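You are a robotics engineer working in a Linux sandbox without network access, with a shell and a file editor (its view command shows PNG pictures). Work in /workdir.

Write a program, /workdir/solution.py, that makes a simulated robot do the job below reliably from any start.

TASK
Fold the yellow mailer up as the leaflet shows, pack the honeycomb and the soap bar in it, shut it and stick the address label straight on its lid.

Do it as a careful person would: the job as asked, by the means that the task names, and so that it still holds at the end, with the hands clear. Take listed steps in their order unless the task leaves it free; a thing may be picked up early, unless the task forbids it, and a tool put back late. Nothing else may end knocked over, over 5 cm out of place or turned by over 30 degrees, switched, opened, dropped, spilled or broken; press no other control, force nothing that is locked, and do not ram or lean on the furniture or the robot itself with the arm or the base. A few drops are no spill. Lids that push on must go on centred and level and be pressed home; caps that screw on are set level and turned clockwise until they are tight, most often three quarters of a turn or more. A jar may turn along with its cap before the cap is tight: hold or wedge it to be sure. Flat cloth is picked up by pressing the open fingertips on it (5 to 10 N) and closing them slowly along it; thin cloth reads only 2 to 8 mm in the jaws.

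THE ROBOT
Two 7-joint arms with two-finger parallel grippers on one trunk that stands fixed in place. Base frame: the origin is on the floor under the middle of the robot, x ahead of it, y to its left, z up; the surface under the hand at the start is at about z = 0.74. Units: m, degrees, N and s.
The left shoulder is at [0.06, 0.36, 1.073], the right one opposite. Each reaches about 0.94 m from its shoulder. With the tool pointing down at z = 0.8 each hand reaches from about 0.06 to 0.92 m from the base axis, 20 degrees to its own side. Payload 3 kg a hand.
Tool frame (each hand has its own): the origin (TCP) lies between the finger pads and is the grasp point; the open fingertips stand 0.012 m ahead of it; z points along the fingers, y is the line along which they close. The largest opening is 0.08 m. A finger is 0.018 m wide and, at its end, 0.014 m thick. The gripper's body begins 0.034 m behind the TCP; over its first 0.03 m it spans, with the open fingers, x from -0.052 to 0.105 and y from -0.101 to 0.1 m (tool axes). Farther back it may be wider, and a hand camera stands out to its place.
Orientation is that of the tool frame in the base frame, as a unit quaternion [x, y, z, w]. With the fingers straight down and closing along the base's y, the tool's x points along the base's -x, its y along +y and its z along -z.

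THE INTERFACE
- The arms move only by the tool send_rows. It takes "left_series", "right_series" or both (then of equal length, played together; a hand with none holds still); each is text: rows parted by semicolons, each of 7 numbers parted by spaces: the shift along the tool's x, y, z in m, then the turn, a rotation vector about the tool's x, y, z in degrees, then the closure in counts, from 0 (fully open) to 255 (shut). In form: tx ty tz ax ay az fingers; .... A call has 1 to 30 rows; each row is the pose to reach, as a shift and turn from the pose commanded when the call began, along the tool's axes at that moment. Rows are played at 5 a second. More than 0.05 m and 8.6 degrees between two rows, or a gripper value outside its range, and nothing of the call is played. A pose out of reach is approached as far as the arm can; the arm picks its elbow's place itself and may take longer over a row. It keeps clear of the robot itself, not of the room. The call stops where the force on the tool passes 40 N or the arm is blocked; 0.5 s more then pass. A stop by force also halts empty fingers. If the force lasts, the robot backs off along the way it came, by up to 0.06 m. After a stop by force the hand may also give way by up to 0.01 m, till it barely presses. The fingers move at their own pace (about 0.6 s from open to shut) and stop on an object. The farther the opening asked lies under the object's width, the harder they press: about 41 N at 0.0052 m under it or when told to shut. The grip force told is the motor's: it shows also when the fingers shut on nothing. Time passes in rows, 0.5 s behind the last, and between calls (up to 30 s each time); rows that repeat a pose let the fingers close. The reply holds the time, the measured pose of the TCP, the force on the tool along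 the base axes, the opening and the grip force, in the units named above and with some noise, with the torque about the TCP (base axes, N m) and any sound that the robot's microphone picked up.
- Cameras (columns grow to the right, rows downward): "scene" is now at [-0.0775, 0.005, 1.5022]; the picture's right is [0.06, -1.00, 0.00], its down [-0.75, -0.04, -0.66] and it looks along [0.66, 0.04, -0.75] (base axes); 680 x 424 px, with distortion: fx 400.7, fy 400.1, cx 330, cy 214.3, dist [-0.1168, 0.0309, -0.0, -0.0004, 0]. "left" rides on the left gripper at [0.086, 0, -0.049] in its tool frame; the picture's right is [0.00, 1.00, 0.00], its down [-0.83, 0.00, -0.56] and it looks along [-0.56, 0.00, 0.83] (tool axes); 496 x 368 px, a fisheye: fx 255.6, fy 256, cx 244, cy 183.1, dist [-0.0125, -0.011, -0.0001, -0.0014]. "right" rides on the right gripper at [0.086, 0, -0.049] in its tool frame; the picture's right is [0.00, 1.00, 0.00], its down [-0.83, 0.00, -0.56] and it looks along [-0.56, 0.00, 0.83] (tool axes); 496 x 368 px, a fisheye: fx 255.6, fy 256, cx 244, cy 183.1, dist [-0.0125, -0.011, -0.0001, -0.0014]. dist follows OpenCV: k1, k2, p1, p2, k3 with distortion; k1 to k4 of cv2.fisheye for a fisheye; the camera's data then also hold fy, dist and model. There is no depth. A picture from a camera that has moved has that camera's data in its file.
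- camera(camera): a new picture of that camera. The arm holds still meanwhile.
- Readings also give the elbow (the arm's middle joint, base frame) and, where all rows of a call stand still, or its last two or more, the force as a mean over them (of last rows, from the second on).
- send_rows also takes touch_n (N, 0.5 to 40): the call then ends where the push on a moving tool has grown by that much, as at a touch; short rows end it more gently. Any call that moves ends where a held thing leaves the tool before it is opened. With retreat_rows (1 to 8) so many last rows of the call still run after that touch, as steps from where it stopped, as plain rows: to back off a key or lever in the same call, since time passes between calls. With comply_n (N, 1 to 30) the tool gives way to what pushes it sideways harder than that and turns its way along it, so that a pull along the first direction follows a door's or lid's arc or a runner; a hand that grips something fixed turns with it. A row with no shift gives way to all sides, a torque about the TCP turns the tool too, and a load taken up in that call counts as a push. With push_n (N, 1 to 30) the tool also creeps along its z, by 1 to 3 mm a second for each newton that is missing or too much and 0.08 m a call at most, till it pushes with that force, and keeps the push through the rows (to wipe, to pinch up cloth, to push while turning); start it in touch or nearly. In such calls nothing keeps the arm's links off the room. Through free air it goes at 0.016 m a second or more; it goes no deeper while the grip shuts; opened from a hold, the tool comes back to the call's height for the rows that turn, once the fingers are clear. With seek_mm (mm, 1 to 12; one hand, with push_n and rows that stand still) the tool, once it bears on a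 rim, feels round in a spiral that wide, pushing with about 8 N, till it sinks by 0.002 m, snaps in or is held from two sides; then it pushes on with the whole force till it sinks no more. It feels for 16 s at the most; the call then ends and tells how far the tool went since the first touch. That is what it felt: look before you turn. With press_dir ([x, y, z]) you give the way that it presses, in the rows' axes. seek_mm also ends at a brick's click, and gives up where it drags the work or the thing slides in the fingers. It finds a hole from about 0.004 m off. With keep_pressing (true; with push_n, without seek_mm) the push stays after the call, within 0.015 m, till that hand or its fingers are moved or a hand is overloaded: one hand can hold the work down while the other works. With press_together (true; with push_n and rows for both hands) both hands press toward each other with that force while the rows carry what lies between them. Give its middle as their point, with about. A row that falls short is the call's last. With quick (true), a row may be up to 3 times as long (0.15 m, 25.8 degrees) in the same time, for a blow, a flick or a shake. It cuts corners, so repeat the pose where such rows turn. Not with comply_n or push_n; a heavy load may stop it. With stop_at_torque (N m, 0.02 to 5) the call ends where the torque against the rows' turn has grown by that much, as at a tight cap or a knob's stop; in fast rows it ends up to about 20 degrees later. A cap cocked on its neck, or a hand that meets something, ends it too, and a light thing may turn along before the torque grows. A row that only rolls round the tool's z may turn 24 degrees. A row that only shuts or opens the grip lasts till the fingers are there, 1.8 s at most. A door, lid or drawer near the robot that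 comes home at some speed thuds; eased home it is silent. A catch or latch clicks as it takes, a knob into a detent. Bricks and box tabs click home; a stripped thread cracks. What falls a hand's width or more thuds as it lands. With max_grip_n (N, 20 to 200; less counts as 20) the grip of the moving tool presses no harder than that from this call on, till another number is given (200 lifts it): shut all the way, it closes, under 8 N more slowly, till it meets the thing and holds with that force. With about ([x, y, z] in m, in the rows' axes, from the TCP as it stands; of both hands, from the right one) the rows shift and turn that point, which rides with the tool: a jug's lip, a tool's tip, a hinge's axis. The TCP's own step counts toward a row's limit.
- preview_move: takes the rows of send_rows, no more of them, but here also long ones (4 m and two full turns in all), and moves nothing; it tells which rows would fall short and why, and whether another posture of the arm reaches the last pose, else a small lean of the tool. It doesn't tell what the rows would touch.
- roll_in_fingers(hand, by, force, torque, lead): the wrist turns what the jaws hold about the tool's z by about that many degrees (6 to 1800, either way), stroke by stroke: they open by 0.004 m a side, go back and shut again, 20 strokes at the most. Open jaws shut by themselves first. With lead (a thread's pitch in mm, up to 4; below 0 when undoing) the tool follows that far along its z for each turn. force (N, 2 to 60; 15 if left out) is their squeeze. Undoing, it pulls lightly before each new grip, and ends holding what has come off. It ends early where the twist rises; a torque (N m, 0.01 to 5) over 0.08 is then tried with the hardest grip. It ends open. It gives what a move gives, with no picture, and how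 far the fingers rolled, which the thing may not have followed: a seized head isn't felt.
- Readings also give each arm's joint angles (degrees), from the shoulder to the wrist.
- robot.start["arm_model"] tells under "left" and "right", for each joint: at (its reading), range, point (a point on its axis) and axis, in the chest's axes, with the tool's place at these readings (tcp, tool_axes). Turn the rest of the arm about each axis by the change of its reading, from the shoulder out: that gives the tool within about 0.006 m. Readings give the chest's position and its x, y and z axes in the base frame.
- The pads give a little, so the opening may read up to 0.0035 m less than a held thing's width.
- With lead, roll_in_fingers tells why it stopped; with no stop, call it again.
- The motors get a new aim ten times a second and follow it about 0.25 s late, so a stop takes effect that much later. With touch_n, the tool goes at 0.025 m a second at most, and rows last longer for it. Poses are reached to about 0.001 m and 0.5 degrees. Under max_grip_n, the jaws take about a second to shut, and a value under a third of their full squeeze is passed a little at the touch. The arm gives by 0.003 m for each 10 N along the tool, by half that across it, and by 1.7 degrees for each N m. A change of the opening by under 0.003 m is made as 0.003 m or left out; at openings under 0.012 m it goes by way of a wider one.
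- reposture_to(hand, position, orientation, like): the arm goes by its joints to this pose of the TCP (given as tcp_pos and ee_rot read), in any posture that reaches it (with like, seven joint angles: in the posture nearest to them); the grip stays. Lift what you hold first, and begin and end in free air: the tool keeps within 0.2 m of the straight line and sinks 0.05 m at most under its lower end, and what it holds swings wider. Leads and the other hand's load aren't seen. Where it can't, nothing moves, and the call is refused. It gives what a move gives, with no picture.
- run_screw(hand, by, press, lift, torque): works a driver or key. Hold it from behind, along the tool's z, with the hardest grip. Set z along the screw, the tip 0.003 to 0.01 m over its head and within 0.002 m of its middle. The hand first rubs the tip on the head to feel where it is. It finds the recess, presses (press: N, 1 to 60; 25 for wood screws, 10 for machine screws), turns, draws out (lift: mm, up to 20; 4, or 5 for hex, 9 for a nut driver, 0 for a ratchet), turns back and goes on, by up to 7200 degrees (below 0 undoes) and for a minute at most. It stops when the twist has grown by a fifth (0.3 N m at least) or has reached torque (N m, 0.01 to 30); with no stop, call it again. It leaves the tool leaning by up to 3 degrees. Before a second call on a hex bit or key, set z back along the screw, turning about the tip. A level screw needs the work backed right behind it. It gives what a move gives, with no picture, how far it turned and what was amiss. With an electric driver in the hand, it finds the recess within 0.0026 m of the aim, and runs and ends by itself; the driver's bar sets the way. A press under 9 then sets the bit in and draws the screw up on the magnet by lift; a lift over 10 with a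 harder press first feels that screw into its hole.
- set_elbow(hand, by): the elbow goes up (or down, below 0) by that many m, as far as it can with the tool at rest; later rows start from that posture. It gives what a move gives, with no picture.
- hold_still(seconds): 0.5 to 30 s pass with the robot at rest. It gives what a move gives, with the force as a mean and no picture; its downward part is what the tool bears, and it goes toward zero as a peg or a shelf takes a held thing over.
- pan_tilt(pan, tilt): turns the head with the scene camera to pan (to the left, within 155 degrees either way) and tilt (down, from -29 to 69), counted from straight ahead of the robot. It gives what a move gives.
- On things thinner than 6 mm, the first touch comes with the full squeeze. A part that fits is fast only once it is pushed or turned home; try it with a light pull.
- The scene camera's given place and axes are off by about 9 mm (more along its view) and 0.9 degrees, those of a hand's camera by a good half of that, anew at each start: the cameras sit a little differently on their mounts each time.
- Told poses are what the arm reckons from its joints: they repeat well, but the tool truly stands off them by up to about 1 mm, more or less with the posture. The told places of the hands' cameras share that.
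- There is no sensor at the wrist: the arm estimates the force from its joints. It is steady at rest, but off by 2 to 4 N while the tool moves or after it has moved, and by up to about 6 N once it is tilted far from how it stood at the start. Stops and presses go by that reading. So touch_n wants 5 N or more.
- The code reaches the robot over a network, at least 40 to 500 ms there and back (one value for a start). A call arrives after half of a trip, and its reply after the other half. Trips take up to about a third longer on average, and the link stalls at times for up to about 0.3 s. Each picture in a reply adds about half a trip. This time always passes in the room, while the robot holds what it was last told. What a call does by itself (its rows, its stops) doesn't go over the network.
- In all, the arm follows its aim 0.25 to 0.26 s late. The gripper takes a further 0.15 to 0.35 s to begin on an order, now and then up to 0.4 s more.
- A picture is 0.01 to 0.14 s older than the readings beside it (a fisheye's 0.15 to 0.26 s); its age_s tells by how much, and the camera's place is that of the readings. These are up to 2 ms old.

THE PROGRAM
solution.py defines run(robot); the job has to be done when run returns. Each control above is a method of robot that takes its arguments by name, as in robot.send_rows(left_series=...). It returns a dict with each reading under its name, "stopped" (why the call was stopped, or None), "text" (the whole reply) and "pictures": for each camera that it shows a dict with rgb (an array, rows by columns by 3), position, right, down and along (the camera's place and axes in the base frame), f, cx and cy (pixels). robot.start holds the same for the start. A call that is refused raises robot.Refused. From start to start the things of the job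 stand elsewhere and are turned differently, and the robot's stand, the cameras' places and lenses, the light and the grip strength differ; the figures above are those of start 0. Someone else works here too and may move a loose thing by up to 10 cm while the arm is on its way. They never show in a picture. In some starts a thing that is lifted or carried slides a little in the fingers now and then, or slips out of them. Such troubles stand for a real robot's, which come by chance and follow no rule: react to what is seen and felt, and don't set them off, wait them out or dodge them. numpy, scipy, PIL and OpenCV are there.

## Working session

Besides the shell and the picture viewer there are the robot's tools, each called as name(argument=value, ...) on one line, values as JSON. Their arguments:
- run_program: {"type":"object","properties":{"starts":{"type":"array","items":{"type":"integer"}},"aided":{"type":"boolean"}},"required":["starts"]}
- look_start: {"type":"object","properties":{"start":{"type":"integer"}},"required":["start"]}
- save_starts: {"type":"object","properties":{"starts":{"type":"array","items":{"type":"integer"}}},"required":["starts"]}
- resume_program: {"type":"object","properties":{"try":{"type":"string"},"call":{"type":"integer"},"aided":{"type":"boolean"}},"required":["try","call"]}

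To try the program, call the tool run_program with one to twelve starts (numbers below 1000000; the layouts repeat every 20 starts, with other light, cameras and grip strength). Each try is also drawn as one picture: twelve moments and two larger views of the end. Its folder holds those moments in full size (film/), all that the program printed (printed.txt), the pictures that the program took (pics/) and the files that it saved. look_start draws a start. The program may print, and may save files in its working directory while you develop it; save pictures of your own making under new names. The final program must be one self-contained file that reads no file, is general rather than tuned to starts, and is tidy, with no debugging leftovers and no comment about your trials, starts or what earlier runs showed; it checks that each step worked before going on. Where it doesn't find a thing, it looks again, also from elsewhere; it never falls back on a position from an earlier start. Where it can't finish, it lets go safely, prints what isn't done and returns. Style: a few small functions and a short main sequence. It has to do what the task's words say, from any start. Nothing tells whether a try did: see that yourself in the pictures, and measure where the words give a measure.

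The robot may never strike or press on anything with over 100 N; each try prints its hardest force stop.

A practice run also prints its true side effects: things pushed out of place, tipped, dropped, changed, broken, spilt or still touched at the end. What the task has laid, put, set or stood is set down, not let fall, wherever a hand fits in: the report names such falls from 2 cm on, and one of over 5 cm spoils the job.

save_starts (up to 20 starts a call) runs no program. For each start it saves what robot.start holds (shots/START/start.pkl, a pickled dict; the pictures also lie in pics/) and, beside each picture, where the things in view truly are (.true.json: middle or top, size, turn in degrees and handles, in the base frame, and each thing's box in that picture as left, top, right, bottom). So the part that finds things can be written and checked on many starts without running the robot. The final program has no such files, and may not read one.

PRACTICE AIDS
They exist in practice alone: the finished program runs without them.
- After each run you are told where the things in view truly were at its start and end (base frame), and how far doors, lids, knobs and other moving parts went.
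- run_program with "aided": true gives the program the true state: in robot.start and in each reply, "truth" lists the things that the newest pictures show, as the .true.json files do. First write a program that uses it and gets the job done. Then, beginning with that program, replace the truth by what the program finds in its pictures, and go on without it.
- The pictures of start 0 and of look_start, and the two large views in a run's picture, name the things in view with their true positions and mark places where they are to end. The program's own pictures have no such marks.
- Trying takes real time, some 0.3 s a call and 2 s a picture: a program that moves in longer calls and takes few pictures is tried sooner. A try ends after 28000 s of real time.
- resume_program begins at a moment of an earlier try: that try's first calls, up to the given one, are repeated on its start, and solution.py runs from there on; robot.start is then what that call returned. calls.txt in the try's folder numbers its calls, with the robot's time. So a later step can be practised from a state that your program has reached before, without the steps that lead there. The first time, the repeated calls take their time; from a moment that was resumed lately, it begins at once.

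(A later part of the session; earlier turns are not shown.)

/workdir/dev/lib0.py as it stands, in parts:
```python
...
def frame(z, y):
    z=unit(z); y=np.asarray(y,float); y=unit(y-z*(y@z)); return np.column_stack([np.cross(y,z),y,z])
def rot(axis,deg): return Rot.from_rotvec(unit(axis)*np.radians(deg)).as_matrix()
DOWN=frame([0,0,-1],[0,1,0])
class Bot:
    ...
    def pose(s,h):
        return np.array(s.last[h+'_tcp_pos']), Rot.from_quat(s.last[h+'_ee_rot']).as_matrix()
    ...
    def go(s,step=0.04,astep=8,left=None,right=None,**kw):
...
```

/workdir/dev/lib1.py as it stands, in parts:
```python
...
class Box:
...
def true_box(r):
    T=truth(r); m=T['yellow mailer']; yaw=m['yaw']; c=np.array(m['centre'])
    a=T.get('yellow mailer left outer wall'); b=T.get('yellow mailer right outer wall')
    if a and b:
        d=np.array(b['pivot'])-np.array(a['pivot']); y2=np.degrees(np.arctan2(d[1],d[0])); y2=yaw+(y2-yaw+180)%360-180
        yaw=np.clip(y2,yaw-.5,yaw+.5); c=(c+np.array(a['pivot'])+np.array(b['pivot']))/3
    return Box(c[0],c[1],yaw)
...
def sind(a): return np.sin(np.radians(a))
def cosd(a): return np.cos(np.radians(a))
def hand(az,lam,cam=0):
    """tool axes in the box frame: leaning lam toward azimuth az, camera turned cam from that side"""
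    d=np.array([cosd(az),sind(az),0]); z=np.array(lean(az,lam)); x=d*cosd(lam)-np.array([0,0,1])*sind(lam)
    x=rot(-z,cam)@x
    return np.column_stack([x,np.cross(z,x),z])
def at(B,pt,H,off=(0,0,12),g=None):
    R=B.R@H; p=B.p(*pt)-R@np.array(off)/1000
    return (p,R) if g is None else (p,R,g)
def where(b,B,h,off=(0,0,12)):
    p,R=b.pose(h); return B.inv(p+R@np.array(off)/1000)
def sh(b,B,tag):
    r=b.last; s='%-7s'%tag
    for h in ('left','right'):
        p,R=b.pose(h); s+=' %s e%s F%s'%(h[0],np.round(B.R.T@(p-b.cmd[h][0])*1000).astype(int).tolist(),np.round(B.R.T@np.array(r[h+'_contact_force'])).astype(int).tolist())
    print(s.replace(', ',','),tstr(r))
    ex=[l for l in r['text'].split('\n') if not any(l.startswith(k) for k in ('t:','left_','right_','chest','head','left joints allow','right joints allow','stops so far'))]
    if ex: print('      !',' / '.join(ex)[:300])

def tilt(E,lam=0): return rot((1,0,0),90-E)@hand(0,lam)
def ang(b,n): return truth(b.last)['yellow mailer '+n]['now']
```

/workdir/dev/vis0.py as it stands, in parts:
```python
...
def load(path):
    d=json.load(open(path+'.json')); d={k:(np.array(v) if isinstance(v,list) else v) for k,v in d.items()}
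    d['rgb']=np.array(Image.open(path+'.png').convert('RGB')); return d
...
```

```bash
cd /workdir
cat >> dev/lib1.py <<'E'
def wall(s,E,lam=0): return rot((1,0,0),90-E)@hand(0 if s>0 else 180,lam)
def look(b):
    b.last=dict(b.last,truth=b.r.camera(camera='scene')['truth']); return true_box(b.last)
E
cat > dev/e8.py <<'E'
def run(robot):
    b=Bot(robot)
    b.go(left=[([0.45,0.45,1.0],DOWN)],right=[([0.45,-0.4,1.0],DOWN)])
    B=look(b)
    HH=hand(90,30,180); low=(-9,0,12); HP=hand(180,22); E=(9,14,12); U=-28; hu=18
    b.go(right=[at(B,(hu,0,150),HH,low,0),at(B,(hu,0,12),HH,low)],left=[at(B,(U,-132,150),HP,E,255),at(B,(U,-132,6),HP,E)]); sh(b,B,'above')
    b.go(step=0.001,left=[at(B,(U,-132,-5),HP,E)],touch_n=5)
    W=where(b,B,'left',E)[2]; print('table',W); W+=0.5
    b.go(step=0.003,right=[at(B,(hu,0,-3.5),HH,low)],left=[at(B,(U,-132,W+2),HP,E),at(B,(U,-127,W+2),HP,E),at(B,(U,-127,W),HP,E)]); sh(b,B,'hold')
    b.go(step=0.002,left=[at(B,(U,-123.5+5,W),HP,E)]); sh(b,B,'push')
    def pt(a): return (U,-61.5-57*cosd(a)+a/14,W+59*sind(a))
    a0=0
    for a in (45,70,85):
        b.go(step=0.006,left=[at(B,pt(x),HP,E) for x in range(a0+5,a+1,5)]); sh(b,B,'a%d'%a); a0=a
    b.go(step=0.008,left=[at(B,pt(x),HP,E) for x in (70,55)]+[at(B,(U,-120,50),HP,E),at(B,(U,-125,80),HP,E)]); sh(b,B,'back')
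    B=true_box(b.last)
    if ang(b,'front wall')<30: return
    def gp(be,E,g=None,s=47,dr=0): return at(B,(-40,61.5-(123-dr)*cosd(be)-s*cosd(E),1.5+(123-dr)*sind(be)+s*sind(E)),wall(-1,E),(0,0,0),g)
    b.go(left=[gp(0,58,40,95),gp(0,58)]); sh(b,B,'open')
    b.go(left=[gp(0,58,255)]*3,max_grip_n=200); sh(b,B,'grip')
    b.go(right=[at(B,(hu,0,40),HH,low),at(B,(150,50,120),HH,low)])
    B=Box(0.45,0.06,-90)
    b.go(step=0.02,left=[gp(0,60)]); sh(b,B,'moved')
    HH=hand(0,22); low=(9,0,12)
    b.go(right=[at(B,(45,190,120),HH,low,255),at(B,(45,190,12),HH,low)])
    b.go(step=0.004,right=[at(B,(45,190,-3),HH,low)]); sh(b,B,'hold')
    def EE(x): return 60+x*.4
    b0=0
    for be in (30,60,80,100):
        b.go(step=0.01,left=[gp(x,EE(x),dr=2) for x in range(b0+5,be+1,5)]); sh(b,B,'b%d'%be); b0=be
    b.go(left=[gp(100,EE(100),dr=4)])
    b.go(right=[at(B,(45,190,30),HH,low),at(B,(200,190,100),HH,low),at(B,(300,150,200),HH,low)]); sh(b,B,'free')
    for be in (115,130,145,155):
        b.go(step=0.01,left=[gp(x,EE(x),dr=3) for x in range(b0+5,be+1,5)]); sh(b,B,'b%d'%be); b0=be
        if b.last['stopped']: break
    b.go(step=0.01,left=[gp(x,EE(x),dr=1) for x in range(b0-5,84,-5)]); sh(b,B,'back')
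    b.go(step=0.01,left=[gp(x,56+x*.42) for x in range(80,-1,-5)]); sh(b,B,'down')
    b.go(left=[gp(0,x) for x in range(60,91,5)]); sh(b,B,'up')
    look(b); sh(b,B,'end')
E
cat dev/lib0.py dev/lib1.py dev/e8.py > solution.py
```

```text
(no output)
```

run_program(starts=[0], aided=true)

```text
start 0: the program ran to its end; ended at 21 s after 10 calls; force stops 0; side effects: hp box is still touched; picture: runs/017_start0/film.png
truly, at the start (base frame, m): yellow mailer middle [0.515, 0.03, 0.741], turned -97.0 degrees; honeycomb middle [0.651, 0.3, 0.75], turned 115.0 degrees; yellow mailer inside top [0.519, 0.029, 0.743], turned -97.0 degrees; soap bar middle [0.652, 0.439, 0.749], turned 99.0 degrees; address label middle [0.5, -0.268, 0.815], turned -104.0 degrees; yellow mailer left inner wall middle [0.539, 0.218, 0.741], turned to 0.0 degrees (shut 90.0, open 0.0); yellow mailer left wall top middle [0.535, 0.184, 0.741], turned to 0.0 degrees (shut 90.0, open 0.0); yellow mailer left outer wall middle [0.53, 0.149, 0.741], turned to 0.0 degrees (shut 90.0, open 0.0); yellow mailer right front ear middle [0.409, -0.069, 0.741], turned to -0.0 degrees (shut 90.0, open 0.0); yellow mailer left front ear middle [0.438, 0.153, 0.741], turned to -0.0 degrees (shut 90.0, open 0.0); yellow mailer right outer wall middle [0.499, -0.089, 0.741], turned to 0.0 degrees (shut 90.0, open 0.0); yellow mailer front wall middle [0.423, 0.042, 0.741], turned to 0.0 degrees (shut 90.0, open 0.0); yellow mailer left back ear middle [0.62, 0.13, 0.741], turned to 0.0 degrees (shut 90.0, open 0.0); yellow mailer right wall top middle [0.494, -0.124, 0.741], turned to 0.0 degrees (shut 90.0, open 0.0); yellow mailer right inner wall middle [0.49, -0.158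, 0.741], turned to 0.0 degrees (shut 90.0, open 0.0); yellow mailer right back ear middle [0.591, -0.093, 0.741], turned to 0.0 degrees (shut 90.0, open 0.0)
truly, at the end (base frame, m): yellow mailer middle [0.52, 0.029, 0.741], turned -98.0 degrees; honeycomb middle [0.651, 0.3, 0.75], turned 115.0 degrees; yellow mailer inside top [0.524, 0.029, 0.743], turned -98.0 degrees; soap bar middle [0.652, 0.439, 0.749], turned 99.0 degrees; address label middle [0.5, -0.268, 0.815], turned -104.0 degrees; yellow mailer front wall middle [0.431, 0.042, 0.755], turned to 24.8 degrees (shut 90.0, open 0.0); yellow mailer back wall middle [0.612, 0.016, 0.741], turned to 0.0 degrees (shut 90.0, open 0.0); yellow mailer right outer wall middle [0.503, -0.089, 0.742], turned to 0.0 degrees (shut 90.0, open 0.0); yellow mailer right front ear middle [0.416, -0.069, 0.754], turned to 0.0 degrees (shut 90.0, open 0.0); yellow mailer left front ear middle [0.448, 0.153, 0.754], turned to 0.0 degrees (shut 90.0, open 0.0); yellow mailer right back ear middle [0.595, -0.095, 0.742], turned to 0.0 degrees (shut 90.0, open 0.0); yellow mailer right wall top middle [0.498, -0.124, 0.742], turned to -0.0 degrees (shut 90.0, open 0.0); yellow mailer left outer wall middle [0.537, 0.148, 0.742], turned to 0.0 degrees (shut 90.0, open 0.0); yellow mailer left back ear middle [0.627, 0.128, 0.742], turned to 0.0 degrees (shut 90.0, open 0.0); yellow mailer right inner wall middle [0.493, -0.158, 0.742], turned to -0.0 degrees (shut 90.0, open 0.0); yellow mailer left wall top middle [0.542, 0.183, 0.742], turned to 0.0 degrees (shut 90.0, open 0.0)
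truly, parts that move: yellow mailer left inner wall turns from 90 (shut) to 0 (open) degrees: 0 at the start, 0 to 0 on the way, 0 at the end; yellow mailer left wall top turns from 90 (shut) to 0 (open) degrees: 0 at the start, 0 to 0 on the way, 0 at the end; yellow mailer left outer wall turns from 90 (shut) to 0 (open) degrees: 0 at the start, 0 to 0 on the way, 0 at the end; yellow mailer right front ear turns from 90 (shut) to 0 (open) degrees: -0 at the start, -0 to -0 on the way, 0 at the end; yellow mailer left front ear turns from 90 (shut) to 0 (open) degrees: -0 at the start, -0 to -0 on the way, 0 at the end; yellow mailer right outer wall turns from 90 (shut) to 0 (open) degrees: 0 at the start, 0 to 0 on the way, 0 at the end; yellow mailer front wall turns from 90 (shut) to 0 (open) degrees: 0 at the start, 0 to 40.3 on the way, 24.8 at the end; yellow mailer left back ear turns from 90 (shut) to 0 (open) degrees: 0 at the start, 0 to 0 on the way, 0 at the end
above   l e[0,1,-1] F[0,-1,0] r e[-1,-1,0] F[1,0,-2]  | [0.515, 0.03, 0.741] y-97 t0
table 0.543555384941441
hold    l e[0,0,0] F[0,-1,1] r e[-1,0,7] F[2,-5,16]  | [0.515, 0.03, 0.741] y-97 t0
push    l e[0,-3,0] F[0,-6,2] r e[-1,2,7] F[1,-1,15]  | [0.517, 0.03, 0.741] y-98 t0
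a45     l e[0,-4,-1] F[-1,-10,2] r e[-1,4,7] F[2,3,14] F=40 | [0.52, 0.029, 0.741] y-98 t0
a70     l e[1,-1,0] F[-2,-2,-1] r e[-1,4,7] F[3,2,14] F=25 | [0.52, 0.029, 0.741] y-98 t0
a85     l e[0,0,0] F[-2,-1,-1] r e[-1,4,7] F[2,2,14] F=25 | [0.52, 0.029, 0.741] y-98 t0
      ! left hand out of reach, approached as far as the arm can: row 1 (row 1: the arm would meet the other arm; short by 0.005 m and 0.0 degrees)
back    l e[0,-1,0] F[-1,0,-2] r e[-1,4,7] F[2,2,14] F=25 | [0.52, 0.029, 0.741] y-98 t0
```

```bash
cd /workdir
cat > dev/geo.py <<'E'
"""offline clearance model; lengths mm, box frame"""
import pickle, numpy as np, cv2
from scipy.spatial import cKDTree
from scipy.optimize import least_squares
exec(open('/workdir/dev/lib0.py').read()); exec(open('/workdir/dev/lib1.py').read())
AM=pickle.load(open('/workdir/shots/0/start.pkl','rb'))['arm_model']
CH=np.array([0,0,1.073])
def joints(h):
    m=AM[h]; J=m['joints'] if 'joints' in m else [m[k] for k in m if isinstance(m[k],dict)]
    return J
def fk(h,q):
    R=np.eye(3); t=np.zeros(3); T=[]
    for j,a in zip(joints(h),q):
        ax=R@np.array(j['axis']); pt=R@np.array(j['point'])+t
        Q=rot(ax,a-j['at']); R=Q@R; t=Q@(t-pt)+pt; T.append((pt+CH,ax))
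    m=AM[h]; return R@np.array(m['tcp'])+t+CH, R@np.array(m['tool_axes']).T, T
def ik(h,p,R,q0=None):
    J=joints(h); lo=np.array([j['range'][0] for j in J]); hi=np.array([j['range'][1] for j in J])
    q0=np.array([j['at'] for j in J]) if q0 is None else q0
    def f(q):
        a,A,_=fk(h,q); return np.r_[(a-p)*1000,Rot.from_matrix(A@R.T).as_rotvec(degrees=True)*3,q[2]*0.02,q[4]*0.004]
    s=least_squares(f,np.clip(q0,lo+4,hi-4),bounds=(lo+3,hi-3)); return s.x,np.linalg.norm(s.fun[:6])
def hull(lo,hi,z0,z1,d=5):
    """surface points of a frustum with rectangles lo=(x0,x1,y0,y1) at z0 and hi at z1"""
    P=[]; n=max(2,int(abs(z1-z0)/d)+1)
    for i,t in enumerate(np.linspace(0,1,n)):
        x0,x1,y0,y1=np.array(lo)*(1-t)+np.array(hi)*t
        X,Y=np.meshgrid(np.linspace(x0,x1,max(2,int(abs(x1-x0)/d)+1)),np.linspace(y0,y1,max(2,int(abs(y1-y0)/d)+1)))
        m=np.ones(X.shape,bool)
        if 0<i<n-1: m[1:-1,1:-1]=False
        P.append(np.c_[X[m],Y[m],np.full(m.sum(),z0+(z1-z0)*t)])
    return np.vstack(P)
def cyl(a,b,r,d=8):
    a,b=np.array(a,float),np.array(b,float); F=frame(b-a,np.array([.31,.57,.76])); P=[]
    for t in np.linspace(0,1,max(2,int(np.linalg.norm(b-a)/d))):
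        for rr in ([r] if 0<t<1 else np.arange(r,1,-d)):
            th=np.linspace(0,6.283,max(4,int(6.283*rr/d))); P.append(a+(b-a)*t+rr*(np.outer(np.cos(th),F[:,0])+np.outer(np.sin(th),F[:,1])))
    return np.vstack(P)
RIG={'body':hull((-18,18,-100,100),(-28,28,-100,100),-34,-100),'conn':hull((-52,-28,-14,14),(-52,-28,-14,14),-42,-80),
     'cam':np.vstack([hull((75,105,-12,12),(75,105,-12,12),-45,-80),cyl((25,0,-90),(90,0,-75),7,5)]),
     'l7':np.vstack([cyl((0,0,-100),(0,0,-160),44),cyl((0,40,-125),(0,90,-125),20)])}
def handpts(o):
    f=[hull((-9,9,s*o/2,s*(o/2+14)),(-10,10,s*o/2,s*(o/2+26)),12,-20,2) for s in (1,-1)]+[hull((-10,10,s*o/2,s*(o/2+26)),(-10,10,s*o/2,s*(o/2+26)),-20,-34,4) for s in (1,-1)]
    return dict(RIG,fin=np.vstack(f))
def armpts(B,h,pose,o):
    p,R=pose[:2]; q,err=ik(h,p,R); _,_,T=fk(h,q)
    out={k:(p*1000+v@R.T) for k,v in handpts(o).items()}
    def meet(a,b):
        s=np.linalg.lstsq(np.c_[a[1],-b[1]],b[0]-a[0],rcond=None)[0]; return (a[0]+a[1]*s[0])*1000
    W=meet(T[4],T[5]); a6=T[5][1]; a5=T[4][1]; z=R[:,2]; top=p*1000-207*z
    a6=a6*SG[h]; a5=a5*np.sign(a5@(W-T[3][0]*1000))
    out['l6']=np.vstack([cyl(W-45*a6,W+40*a6,48),cyl(top+50*z,top-75*z,44)])
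    out['l5']=np.vstack([cyl(W+40*a6,W+125*a6,48),cyl(W+90*a6,W+80*a6-150*a5,32),cyl(W+30*a6-160*a5,W-330*a5,58)])
    return {k:(v-B.o*1000)@B.R for k,v in out.items()},q,err
SG={h:-np.sign(fk(h,[0,0,0,120,0,60,0])[2][5][1][1]) for h in ('left','right')}
def poly(P,d=2.5):
    P=np.array(P,float); lo,hi=P.min(0),P.max(0); X,Y=np.meshgrid(np.arange(lo[0],hi[0]+.1,d),np.arange(lo[1],hi[1]+.1,d)); G=np.c_[X.ravel(),Y.ravel()]
    G=G[[cv2.pointPolygonTest(P.astype(np.float32),(float(a),float(b)),False)>=0 for a,b in G]]
    E=np.vstack([np.linspace(a,b,int(np.linalg.norm(b-a)/1.5)+2) for a,b in zip(P,np.roll(P,1,0))]); G=np.vstack([G,E])
    return np.c_[G,np.full(len(G),1.5)]
def rect(u0,u1,v0,v1): return poly([(u0,v0),(u1,v0),(u1,v1),(u0,v1)])
PAN={'base':(None,None,None,rect(-88.5,88.5,-61.5,61.5)),'F':('base',(0,-61.5),(-1,0),rect(-85,85,-123.5,-61.5)),'B':('base',(0,61.5),(1,0),rect(-85,85,61.5,124)),
     'lid':('B',(0,124),(1,0),rect(-77,77,124,244)),'tuck':('lid',(0,244),(1,0),poly([(-72,244),(72,244),(72,287),(60,299),(-60,299),(-72,287)]))}
for s,n,N in ((1,'r','R'),(-1,'l','L')):
    m=lambda P:poly([(s*a,b) for a,b in P])
    PAN[n+'fe']=('F',(s*85,0),(0,-s),m([(85,-65),(142,-65),(142,-105),(117,-119),(85,-120)]))
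    PAN[n+'be']=('B',(s*85,0),(0,-s),m([(85,65),(142,65),(142,106),(117,120),(85,121)]))
    PAN[n+'w']=('lid',(s*77,0),(0,-s),m([(77,126),(100,137),(118,157),(131,178),(131,218),(77,236)]))
    PAN[N+'o']=('base',(s*88.5,0),(0,-s),m([(88.5,-62.5),(151.5,-62.5),(151.5,62.5),(88.5,62.5)]))
    PAN[N+'t']=(N+'o',(s*151.5,0),(0,-s),m([(151.5,-59),(158.5,-59),(158.5,59),(151.5,59)]))
    PAN[N+'i']=(N+'t',(s*158.5,0),(0,-s),m([(158.5,-58.5),(219,-56),(219,56),(158.5,58.5)]))
def place(n,P,A):
    P=np.asarray(P,float)
    while PAN[n][0]:
        par,o,ax,_=PAN[n]; o=np.array([*o,1.5]); P=(P-o)@rot((*ax,0),A.get(n,0)).T+o; n=par
    return P
def card(A): return {n:place(n,PAN[n][3],A) for n in PAN}
def gap(a,b): return cKDTree(b).query(a,distance_upper_bound=60)[0].min()
def report(tag,B,A,left=None,right=None,lim=8,alim=45):
    C=card(A) if A is not None else {}; S={}; s=tag+':'
    for h,x in (('left',left),('right',right)):
        if x is None: continue
        S[h],q,err=armpts(B,h,x[0],x[1])
        if err>2: s+=' %s UNREACH %.0f q%s'%(h[0],err,np.round(q).astype(int).tolist())
        for k,v in S[h].items():
            if v[:,2].min()<lim: s+=' %s.%s/table %.0f'%(h[0],k,v[:,2].min())
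            for n,c in C.items():
                g=gap(c,v)-1.5
                if g<lim: s+=' %s.%s/%s %.0f'%(h[0],k,n,g)
    if len(S)==2:
        L=sorted((gap(a,b),k,m) for k,a in S['left'].items() for m,b in S['right'].items())
        s+=' | '+' '.join('%s-%s %.0f'%(k,m,g) for g,k,m in L[:2] if g<alim)
    print(s); return C,S
def draw(C,S,path):
    im=np.full((520,1560,3),255,np.uint8)
    for i,(ex,ey,oy) in enumerate((((1,0,0),(0,1,0),260),((1,0,0),(0,0,1),480),((0,1,0),(0,0,1),480))):
        ez=np.cross(ex,ey); P=[];K=[]
        for n,c in C.items(): P.append(c); K.append(np.tile((0,170+hash(n)%70,230),(len(c),1)))
        for h in S:
            for k,v in S[h].items(): P.append(v); K.append(np.tile((200,60,0) if h=='left' else (0,0,190),(len(v),1))*(1 if k in('fin','body','l6') else .55))
        P=np.vstack(P);K=np.vstack(K);o=np.argsort(P@ez); P,K=P[o],K[o]
        x=(P@ex*.8+260).astype(int); y=(oy-P@ey*.8).astype(int); m=(x>=0)&(x<519)&(y>=0)&(y<519)
        for dx,dy in((0,0),(1,0),(0,1)): im[y[m]+dy,x[m]+520*i+dx]=K[m]
    cv2.imwrite(path,im)
E
python3 - <<'E'
import pickle
a=pickle.load(open('/workdir/shots/0/start.pkl','rb'))['arm_model']
print(str(a['left'])[:1300])
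E
```

```text
{'at': [1.18, -7.46, 0.82, 140.43, 0.13, 47.04, 1.76], 'range': [[-164.0, 164.0], [-99.0, 99.0], [-164.0, 164.0], [6.0, 174.0], [-164.0, 164.0], [-33.0, 179.0], [-209.0, 119.0]], 'point': [[0.06, 0.36, 0.0], [0.06, 0.36, 0.0], [0.019, 0.3608, 0.3133], [0.1007, 0.358, 0.324], [0.4378, 0.3466, 0.1226], [0.4378, 0.3466, 0.1226], [0.5257, 0.3437, 0.0156]], 'axis': [[0.0, 0.0, -1.0], [0.0206, 0.9998, 0.0], [0.1298, -0.0027, -0.9915], [0.0349, 0.9994, 0.0019], [-0.7313, 0.0242, 0.6816], [0.0334, 0.9994, 0.0003], [0.0001, -0.0003, 1.0]], 'slides': [False, False, False, False, False, False, False], 'tcp': [0.5257, 0.3437, -0.0844], 'tool_axes': [[-1.0, 0.0027, 0.0001], [0.0027, 1.0, 0.0003], [-0.0001, 0.0003, -1.0]]}
```

```bash
cd /workdir; python3 - <<'E'
s=open('dev/geo.py').read()
s=s.replace("""    m=AM[h]; J=m['joints'] if 'joints' in m else [m[k] for k in m if isinstance(m[k],dict)]
    return J""","""    m=AM[h]; return [{k:m[k][i] for k in ('at','range','point','axis')} for i in range(7)]""")
s=s.replace("top=p*1000-207*z","top=p*1000-207*z")
open('dev/geo.py','w').write(s)
E
cat > dev/g1.py <<'E'
exec(open('/workdir/dev/geo.py').read())
B=Box(0.515,0.03,-97.4)
# known conflicts
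report('011',B,None,(at(B,(-50,0,3),hand(180,20),(9,0,12)),0),(at(B,(30,-80,48),tilt(91),(0,-54,12)),80),alim=99)
report('015',B,None,(at(B,(-18,3,3),hand(90,35,180),(-9,0,12)),80),(at(B,(28,-75,56),hand(0,22),(9,-14,12)),0),alim=99)
C,S=report('017',B,{'F':70},(at(B,(-28,-75,56),hand(180,22),(9,14,12)),0),(at(B,(18,4,3),hand(90,30,180),(-9,0,12)),80),alim=99)
draw(C,S,'/tmp/a.png')
B=Box(0.45,0.05,-90); be=72;E=89
report('016',B,None,(at(B,(-40,190,3),hand(180,22),(9,0,12)),0),(at(B,(30,61.5-123*cosd(be),123*sind(be)+47),tilt(E),(0,0,0)),3),alim=99)
B=Box(0.436,0.03,4)
report('012',B,None,(at(B,(25,10,12),hand(90,20),(9,0,12)),0),(at(B,(25,-134,8),hand(-90,0),(-9,0,12)),0),alim=99)
B=Box(0.515,0.03,-97.4)
report('007 ok',B,None,(at(B,(25,40,7),hand(180,25)),0),(at(B,(25,-117,48),hand(0,25)),0),alim=99)
E
time python3 dev/g1.py
```

```text
011: l.fin/table 3 | l5-l6 5 l5-l7 13
015: l.fin/table 3 | body-body 14 cam-conn 21
017: l.fin/F -1 r.fin/table 3 r.fin/base 0 | body-body 8 conn-cam 17
016: l.fin/table 3 | l5-body 0 l5-l6 16
012: | l5-l6 27 l5-l7 53
007 ok: l.fin/table 3 | body-body 18 body-fin 34
real	0m2.213s
user	0m2.033s
sys	0m0.141s
```

View /tmp/a.png

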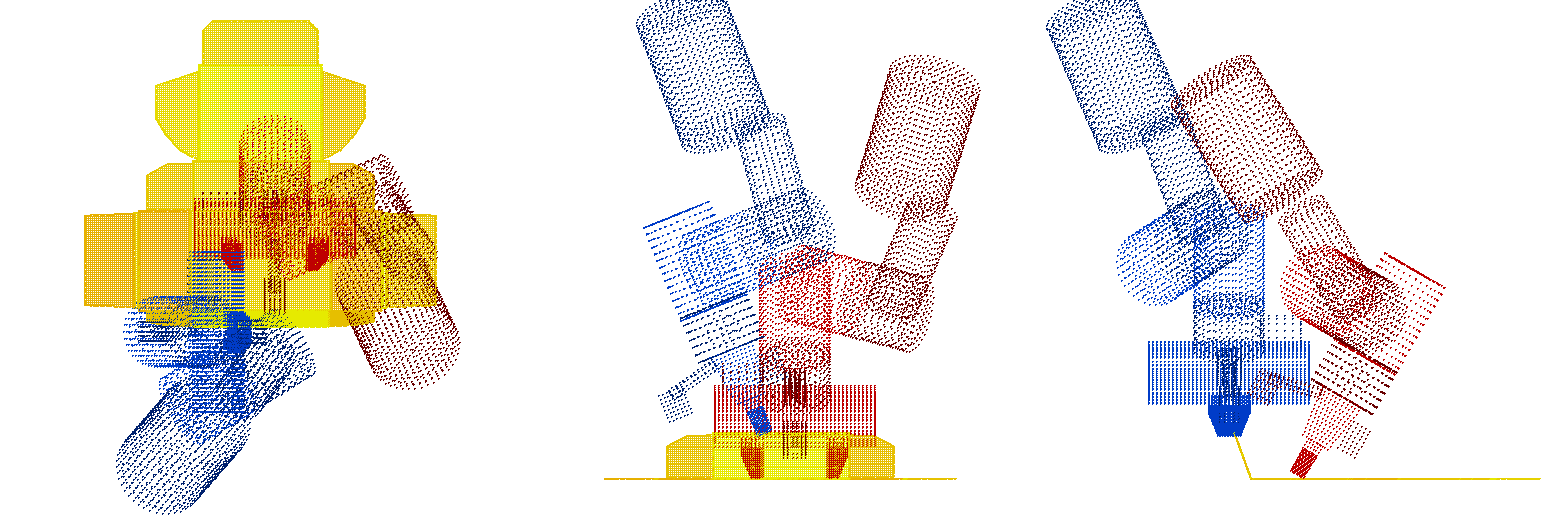

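```bash
cd /workdir; cat > dev/g1.py <<'E'
exec(open('/workdir/dev/geo.py').read())
for B in (Box(0.47,0.06,-90),Box(0.60,0.15,-90)):
    hold=(at(B,(20,12,3),hand(90,30,180),(-9,0,12)),80)
    report('s1',B,{'F':42},(at(B,(-26,-100,38),hand(180,22),(9,14,12)),0),hold,lim=2)
    for a,d in ((17,8),(40,14),(58,27)):
        e=(-40,-61.5-62*cosd(a)-1.5*sind(a),1.5+62*sind(a)-1.5*cosd(a))
        report('s2 %d'%a,B,{'F':a},(at(B,e,wall(-1,58),(0,-20,12-d)),40),hold,lim=4)
for B in (Box(0.43,0.06,-90),Box(0.50,0.15,-90)):
    hold=(at(B,(45,190,3),hand(0,22),(9,0,12)),0)
    for be in (0,60,100,155):
        E=60+be*.4; p=at(B,(-40,61.5-123*cosd(be)-47*cosd(E),1.5+123*sind(be)+47*sind(E)),wall(-1,E),(0,0,0))
        report('b%d'%be,B,None,(p,3),hold if be<110 else None,lim=2)
E
python3 dev/g1.py
```

```text
s1: l.fin/F -1 r.fin/base 0 | body-cam 27 body-body 32
s2 17: l.fin/table 4 l.fin/F 0 r.fin/table 3 r.fin/base 0 | body-cam 27
s2 40: l.fin/F 0 r.fin/table 3 r.fin/base 0 | body-cam 27 fin-cam 41
s2 58: l.fin/F 0 r.fin/table 3 r.fin/base 0 | body-cam 26 conn-cam 28
s1: l.fin/F -1 r UNREACH 15 q[32, 84, 17, 27, 1, 90, 38] r.fin/base 0 | body-cam 27 body-body 32
s2 17: l.fin/table 4 l.fin/F 0 r UNREACH 15 q[32, 84, 17, 27, 1, 90, 38] r.fin/table 3 r.fin/base 0 | body-cam 27
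s2 40: l.fin/F 0 r UNREACH 15 q[32, 84, 17, 27, 1, 90, 38] r.fin/table 3 r.fin/base 0 | body-cam 27 fin-cam 41
s2 58: l.fin/F 0 r UNREACH 15 q[32, 84, 17, 27, 1, 90, 38] r.fin/table 3 r.fin/base 0 | body-cam 26 conn-cam 28
b0: | 
b60: | 
b100: | 
b155:
b0: | 
b60: | 
b100: | 
b155:
```

```bash
cd /workdir && cat dev/lib0.py dev/lib1.py && ls dev runs
```

```text
import numpy as np, json, time, os, sys
from scipy.spatial.transform import Rotation as Rot, Slerp
import cv2
np.set_printoptions(precision=4, suppress=True, linewidth=160)

def unit(v):
    v=np.asarray(v,float); return v/np.linalg.norm(v)
def frame(z, y):
    z=unit(z); y=np.asarray(y,float); y=unit(y-z*(y@z)); return np.column_stack([np.cross(y,z),y,z])
def rot(axis,deg): return Rot.from_rotvec(unit(axis)*np.radians(deg)).as_matrix()
DOWN=frame([0,0,-1],[0,1,0])

class Bot:
    def __init__(s, robot):
        s.r=robot; s.last=robot.start; s.cmd={}; s.grip={}
        for h in ('left','right'):
            s.sync(h); s.grip[h]=int(np.clip(round(255*(1-s.last[h+'_opening']/0.08)),0,255))
    def pose(s,h):
        return np.array(s.last[h+'_tcp_pos']), Rot.from_quat(s.last[h+'_ee_rot']).as_matrix()
    def sync(s,h): s.cmd[h]=s.pose(h)
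    def interp(s,h,ways,step,astep):
        p,R=s.cmd[h]; out=[]; g=s.grip[h]
        for w in ways:
            q,Q=np.asarray(w[0],float),w[1]
            if len(w)>2: g=w[2]
            rv=Rot.from_matrix(R.T@Q).as_rotvec()
            n=max(1,int(np.ceil(max(np.linalg.norm(q-p)/step,np.degrees(np.linalg.norm(rv))/astep))))
            for i in range(1,n+1): out.append((p+(q-p)*i/n,R@Rot.from_rotvec(rv*i/n).as_matrix(),g))
            p,R=q,Q
        return out
    def text(s,h,rows):
        p,R=s.cmd[h]
        return '; '.join(' '.join('%.5f'%v for v in np.r_[R.T@(q-p),Rot.from_matrix(R.T@Q).as_rotvec(degrees=True)])+' %d'%g for q,Q,g in rows)
    def go(s,step=0.04,astep=8,left=None,right=None,**kw):
        P={h:s.interp(h,w,step,astep) for h,w in (('left',left),('right',right)) if w}
        n=max(len(v) for v in P.values())
        for h in P: P[h]+= [P[h][-1]]*(n-len(P[h]))
        for i in range(0,n,20):
            a={h+'_series':s.text(h,P[h][i:i+20]) for h in P}
            s.last=s.r.send_rows(**a,**kw)
            for h in P:
                q,Q,g=P[h][min(n,i+20)-1]; s.cmd[h]=(q,Q); s.grip[h]=g
            if s.last['stopped']:
                for h in ('left','right'): s.sync(h)
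                break
            if 'short by' in s.last['text']:
                for h in ('left','right'):
                    if h+' hand out of reach' in s.last['text']: s.sync(h)
                break
        return s.last
TIP=0.012
SHORT={'front wall':'F','back wall':'B','left front ear':'lfe','right front ear':'rfe','left back ear':'lbe','right back ear':'rbe','left outer wall':'Lo','left wall top':'Lt','left inner wall':'Li','right outer wall':'Ro','right wall top':'Rt','right inner wall':'Ri','lid':'lid','left lid wing':'lw','right lid wing':'rw','tuck flap':'tuck'}
def truth(r): return {t['name']:t for t in r.get('truth',[])}
def tstr(r):
    T=truth(r); s=' '.join('%s=%.0f'%(v,T['yellow mailer '+k]['now']) for k,v in SHORT.items() if 'yellow mailer '+k in T and abs(T['yellow mailer '+k]['now'])>=0.5)
    m=T.get('yellow mailer')
    if m: s+=' | %s y%.0f t%.0f'%(m['centre'],m['yaw'],m['tilt'])
    return s
class Box:
    def __init__(s,x,y,yaw,z=0.74):
        s.o=np.array([x,y,z]); s.R=rot([0,0,1],yaw); s.yaw=yaw
    def p(s,u,v,w): return s.o+s.R@np.array([u,v,w])/1000
    def inv(s,p): return s.R.T@(np.asarray(p)-s.o)*1000
    def tip(s,uvw,z=(0,0,-1),y=(1,0,0),g=None):
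        R=s.R@frame(z,y); p=s.p(*uvw)-R[:,2]*TIP
        return (p,R) if g is None else (p,R,g)
def true_box(r):
    T=truth(r); m=T['yellow mailer']; yaw=m['yaw']; c=np.array(m['centre'])
    a=T.get('yellow mailer left outer wall'); b=T.get('yellow mailer right outer wall')
    if a and b:
        d=np.array(b['pivot'])-np.array(a['pivot']); y2=np.degrees(np.arctan2(d[1],d[0])); y2=yaw+(y2-yaw+180)%360-180
        yaw=np.clip(y2,yaw-.5,yaw+.5); c=(c+np.array(a['pivot'])+np.array(b['pivot']))/3
    return Box(c[0],c[1],yaw)
def show(b,B,tag,hands=('left','right')):
    r=b.last; s='%-8s t%.0f '%(tag,r['t'])
    for h in hands:
        p,R=b.pose(h); s+='%s%s F%s '%(h[0],np.round(B.inv(p+R[:,2]*TIP),1).tolist(),np.round(B.R.T@np.array(r[h+'_contact_force']),1).tolist())
    print(s,tstr(r))
    ex=[l for l in r['text'].split('\n') if not any(l.startswith(k) for k in ('t:','left_','right_','chest','head','left joints allow','right joints allow'))]
    if ex: print('      !',' / '.join(ex)[:400])
def lean(az,deg):
    """tool z for a hand that leans by deg toward azimuth az (box frame)"""
    a,d=np.radians(az),np.radians(deg); return (-np.sin(d)*np.cos(a),-np.sin(d)*np.sin(a),-np.cos(d))
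def show2(b,B,tag,h):
    r=b.last; p,R=b.pose(h); e=Rot.from_matrix(R@b.cmd[h][1].T).as_rotvec(degrees=True)
    print('   ',tag,h,'rot err',np.round(B.R.T@e,2).tolist(),'pos err',np.round(B.R.T@(p-b.cmd[h][0])*1000,1).tolist(),'M',np.round(B.R.T@np.array(r[h+'_moment']),2).tolist(),'q',r[h+'_joint angles'])
def sind(a): return np.sin(np.radians(a))
def cosd(a): return np.cos(np.radians(a))
def hand(az,lam,cam=0):
    """tool axes in the box frame: leaning lam toward azimuth az, camera turned cam from that side"""
    d=np.array([cosd(az),sind(az),0]); z=np.array(lean(az,lam)); x=d*cosd(lam)-np.array([0,0,1])*sind(lam)
    x=rot(-z,cam)@x
    return np.column_stack([x,np.cross(z,x),z])
def at(B,pt,H,off=(0,0,12),g=None):
    R=B.R@H; p=B.p(*pt)-R@np.array(off)/1000
    return (p,R) if g is None else (p,R,g)
def where(b,B,h,off=(0,0,12)):
    p,R=b.pose(h); return B.inv(p+R@np.array(off)/1000)
def sh(b,B,tag):
    r=b.last; s='%-7s'%tag
    for h in ('left','right'):
        p,R=b.pose(h); s+=' %s e%s F%s'%(h[0],np.round(B.R.T@(p-b.cmd[h][0])*1000).astype(int).tolist(),np.round(B.R.T@np.array(r[h+'_contact_force'])).astype(int).tolist())
    print(s.replace(', ',','),tstr(r))
    ex=[l for l in r['text'].split('\n') if not any(l.startswith(k) for k in ('t:','left_','right_','chest','head','left joints allow','right joints allow','stops so far'))]
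    if ex: print('      !',' / '.join(ex)[:300])

def tilt(E,lam=0): return rot((1,0,0),90-E)@hand(0,lam)
def ang(b,n): return truth(b.last)['yellow mailer '+n]['now']
def wall(s,E,lam=0): return rot((1,0,0),90-E)@hand(0 if s>0 else 180,lam)
def look(b):
    b.last=dict(b.last,truth=b.r.camera(camera='scene')['truth']); return true_box(b.last)
dev:
e1.py
e2.py
e3.py
e4.py
e5.py
e6.py
e7.py
e8.py
g1.py
geo.py
lib0.py
lib1.py
vis0.py

runs:
002_start0
003_start0
004_start0
005_start0
006_start0
007_start0
008_start18
009_start18
010_start8
011_start0
012_start8
013_start8
014_start0
015_start0
016_start0
017_start0
```

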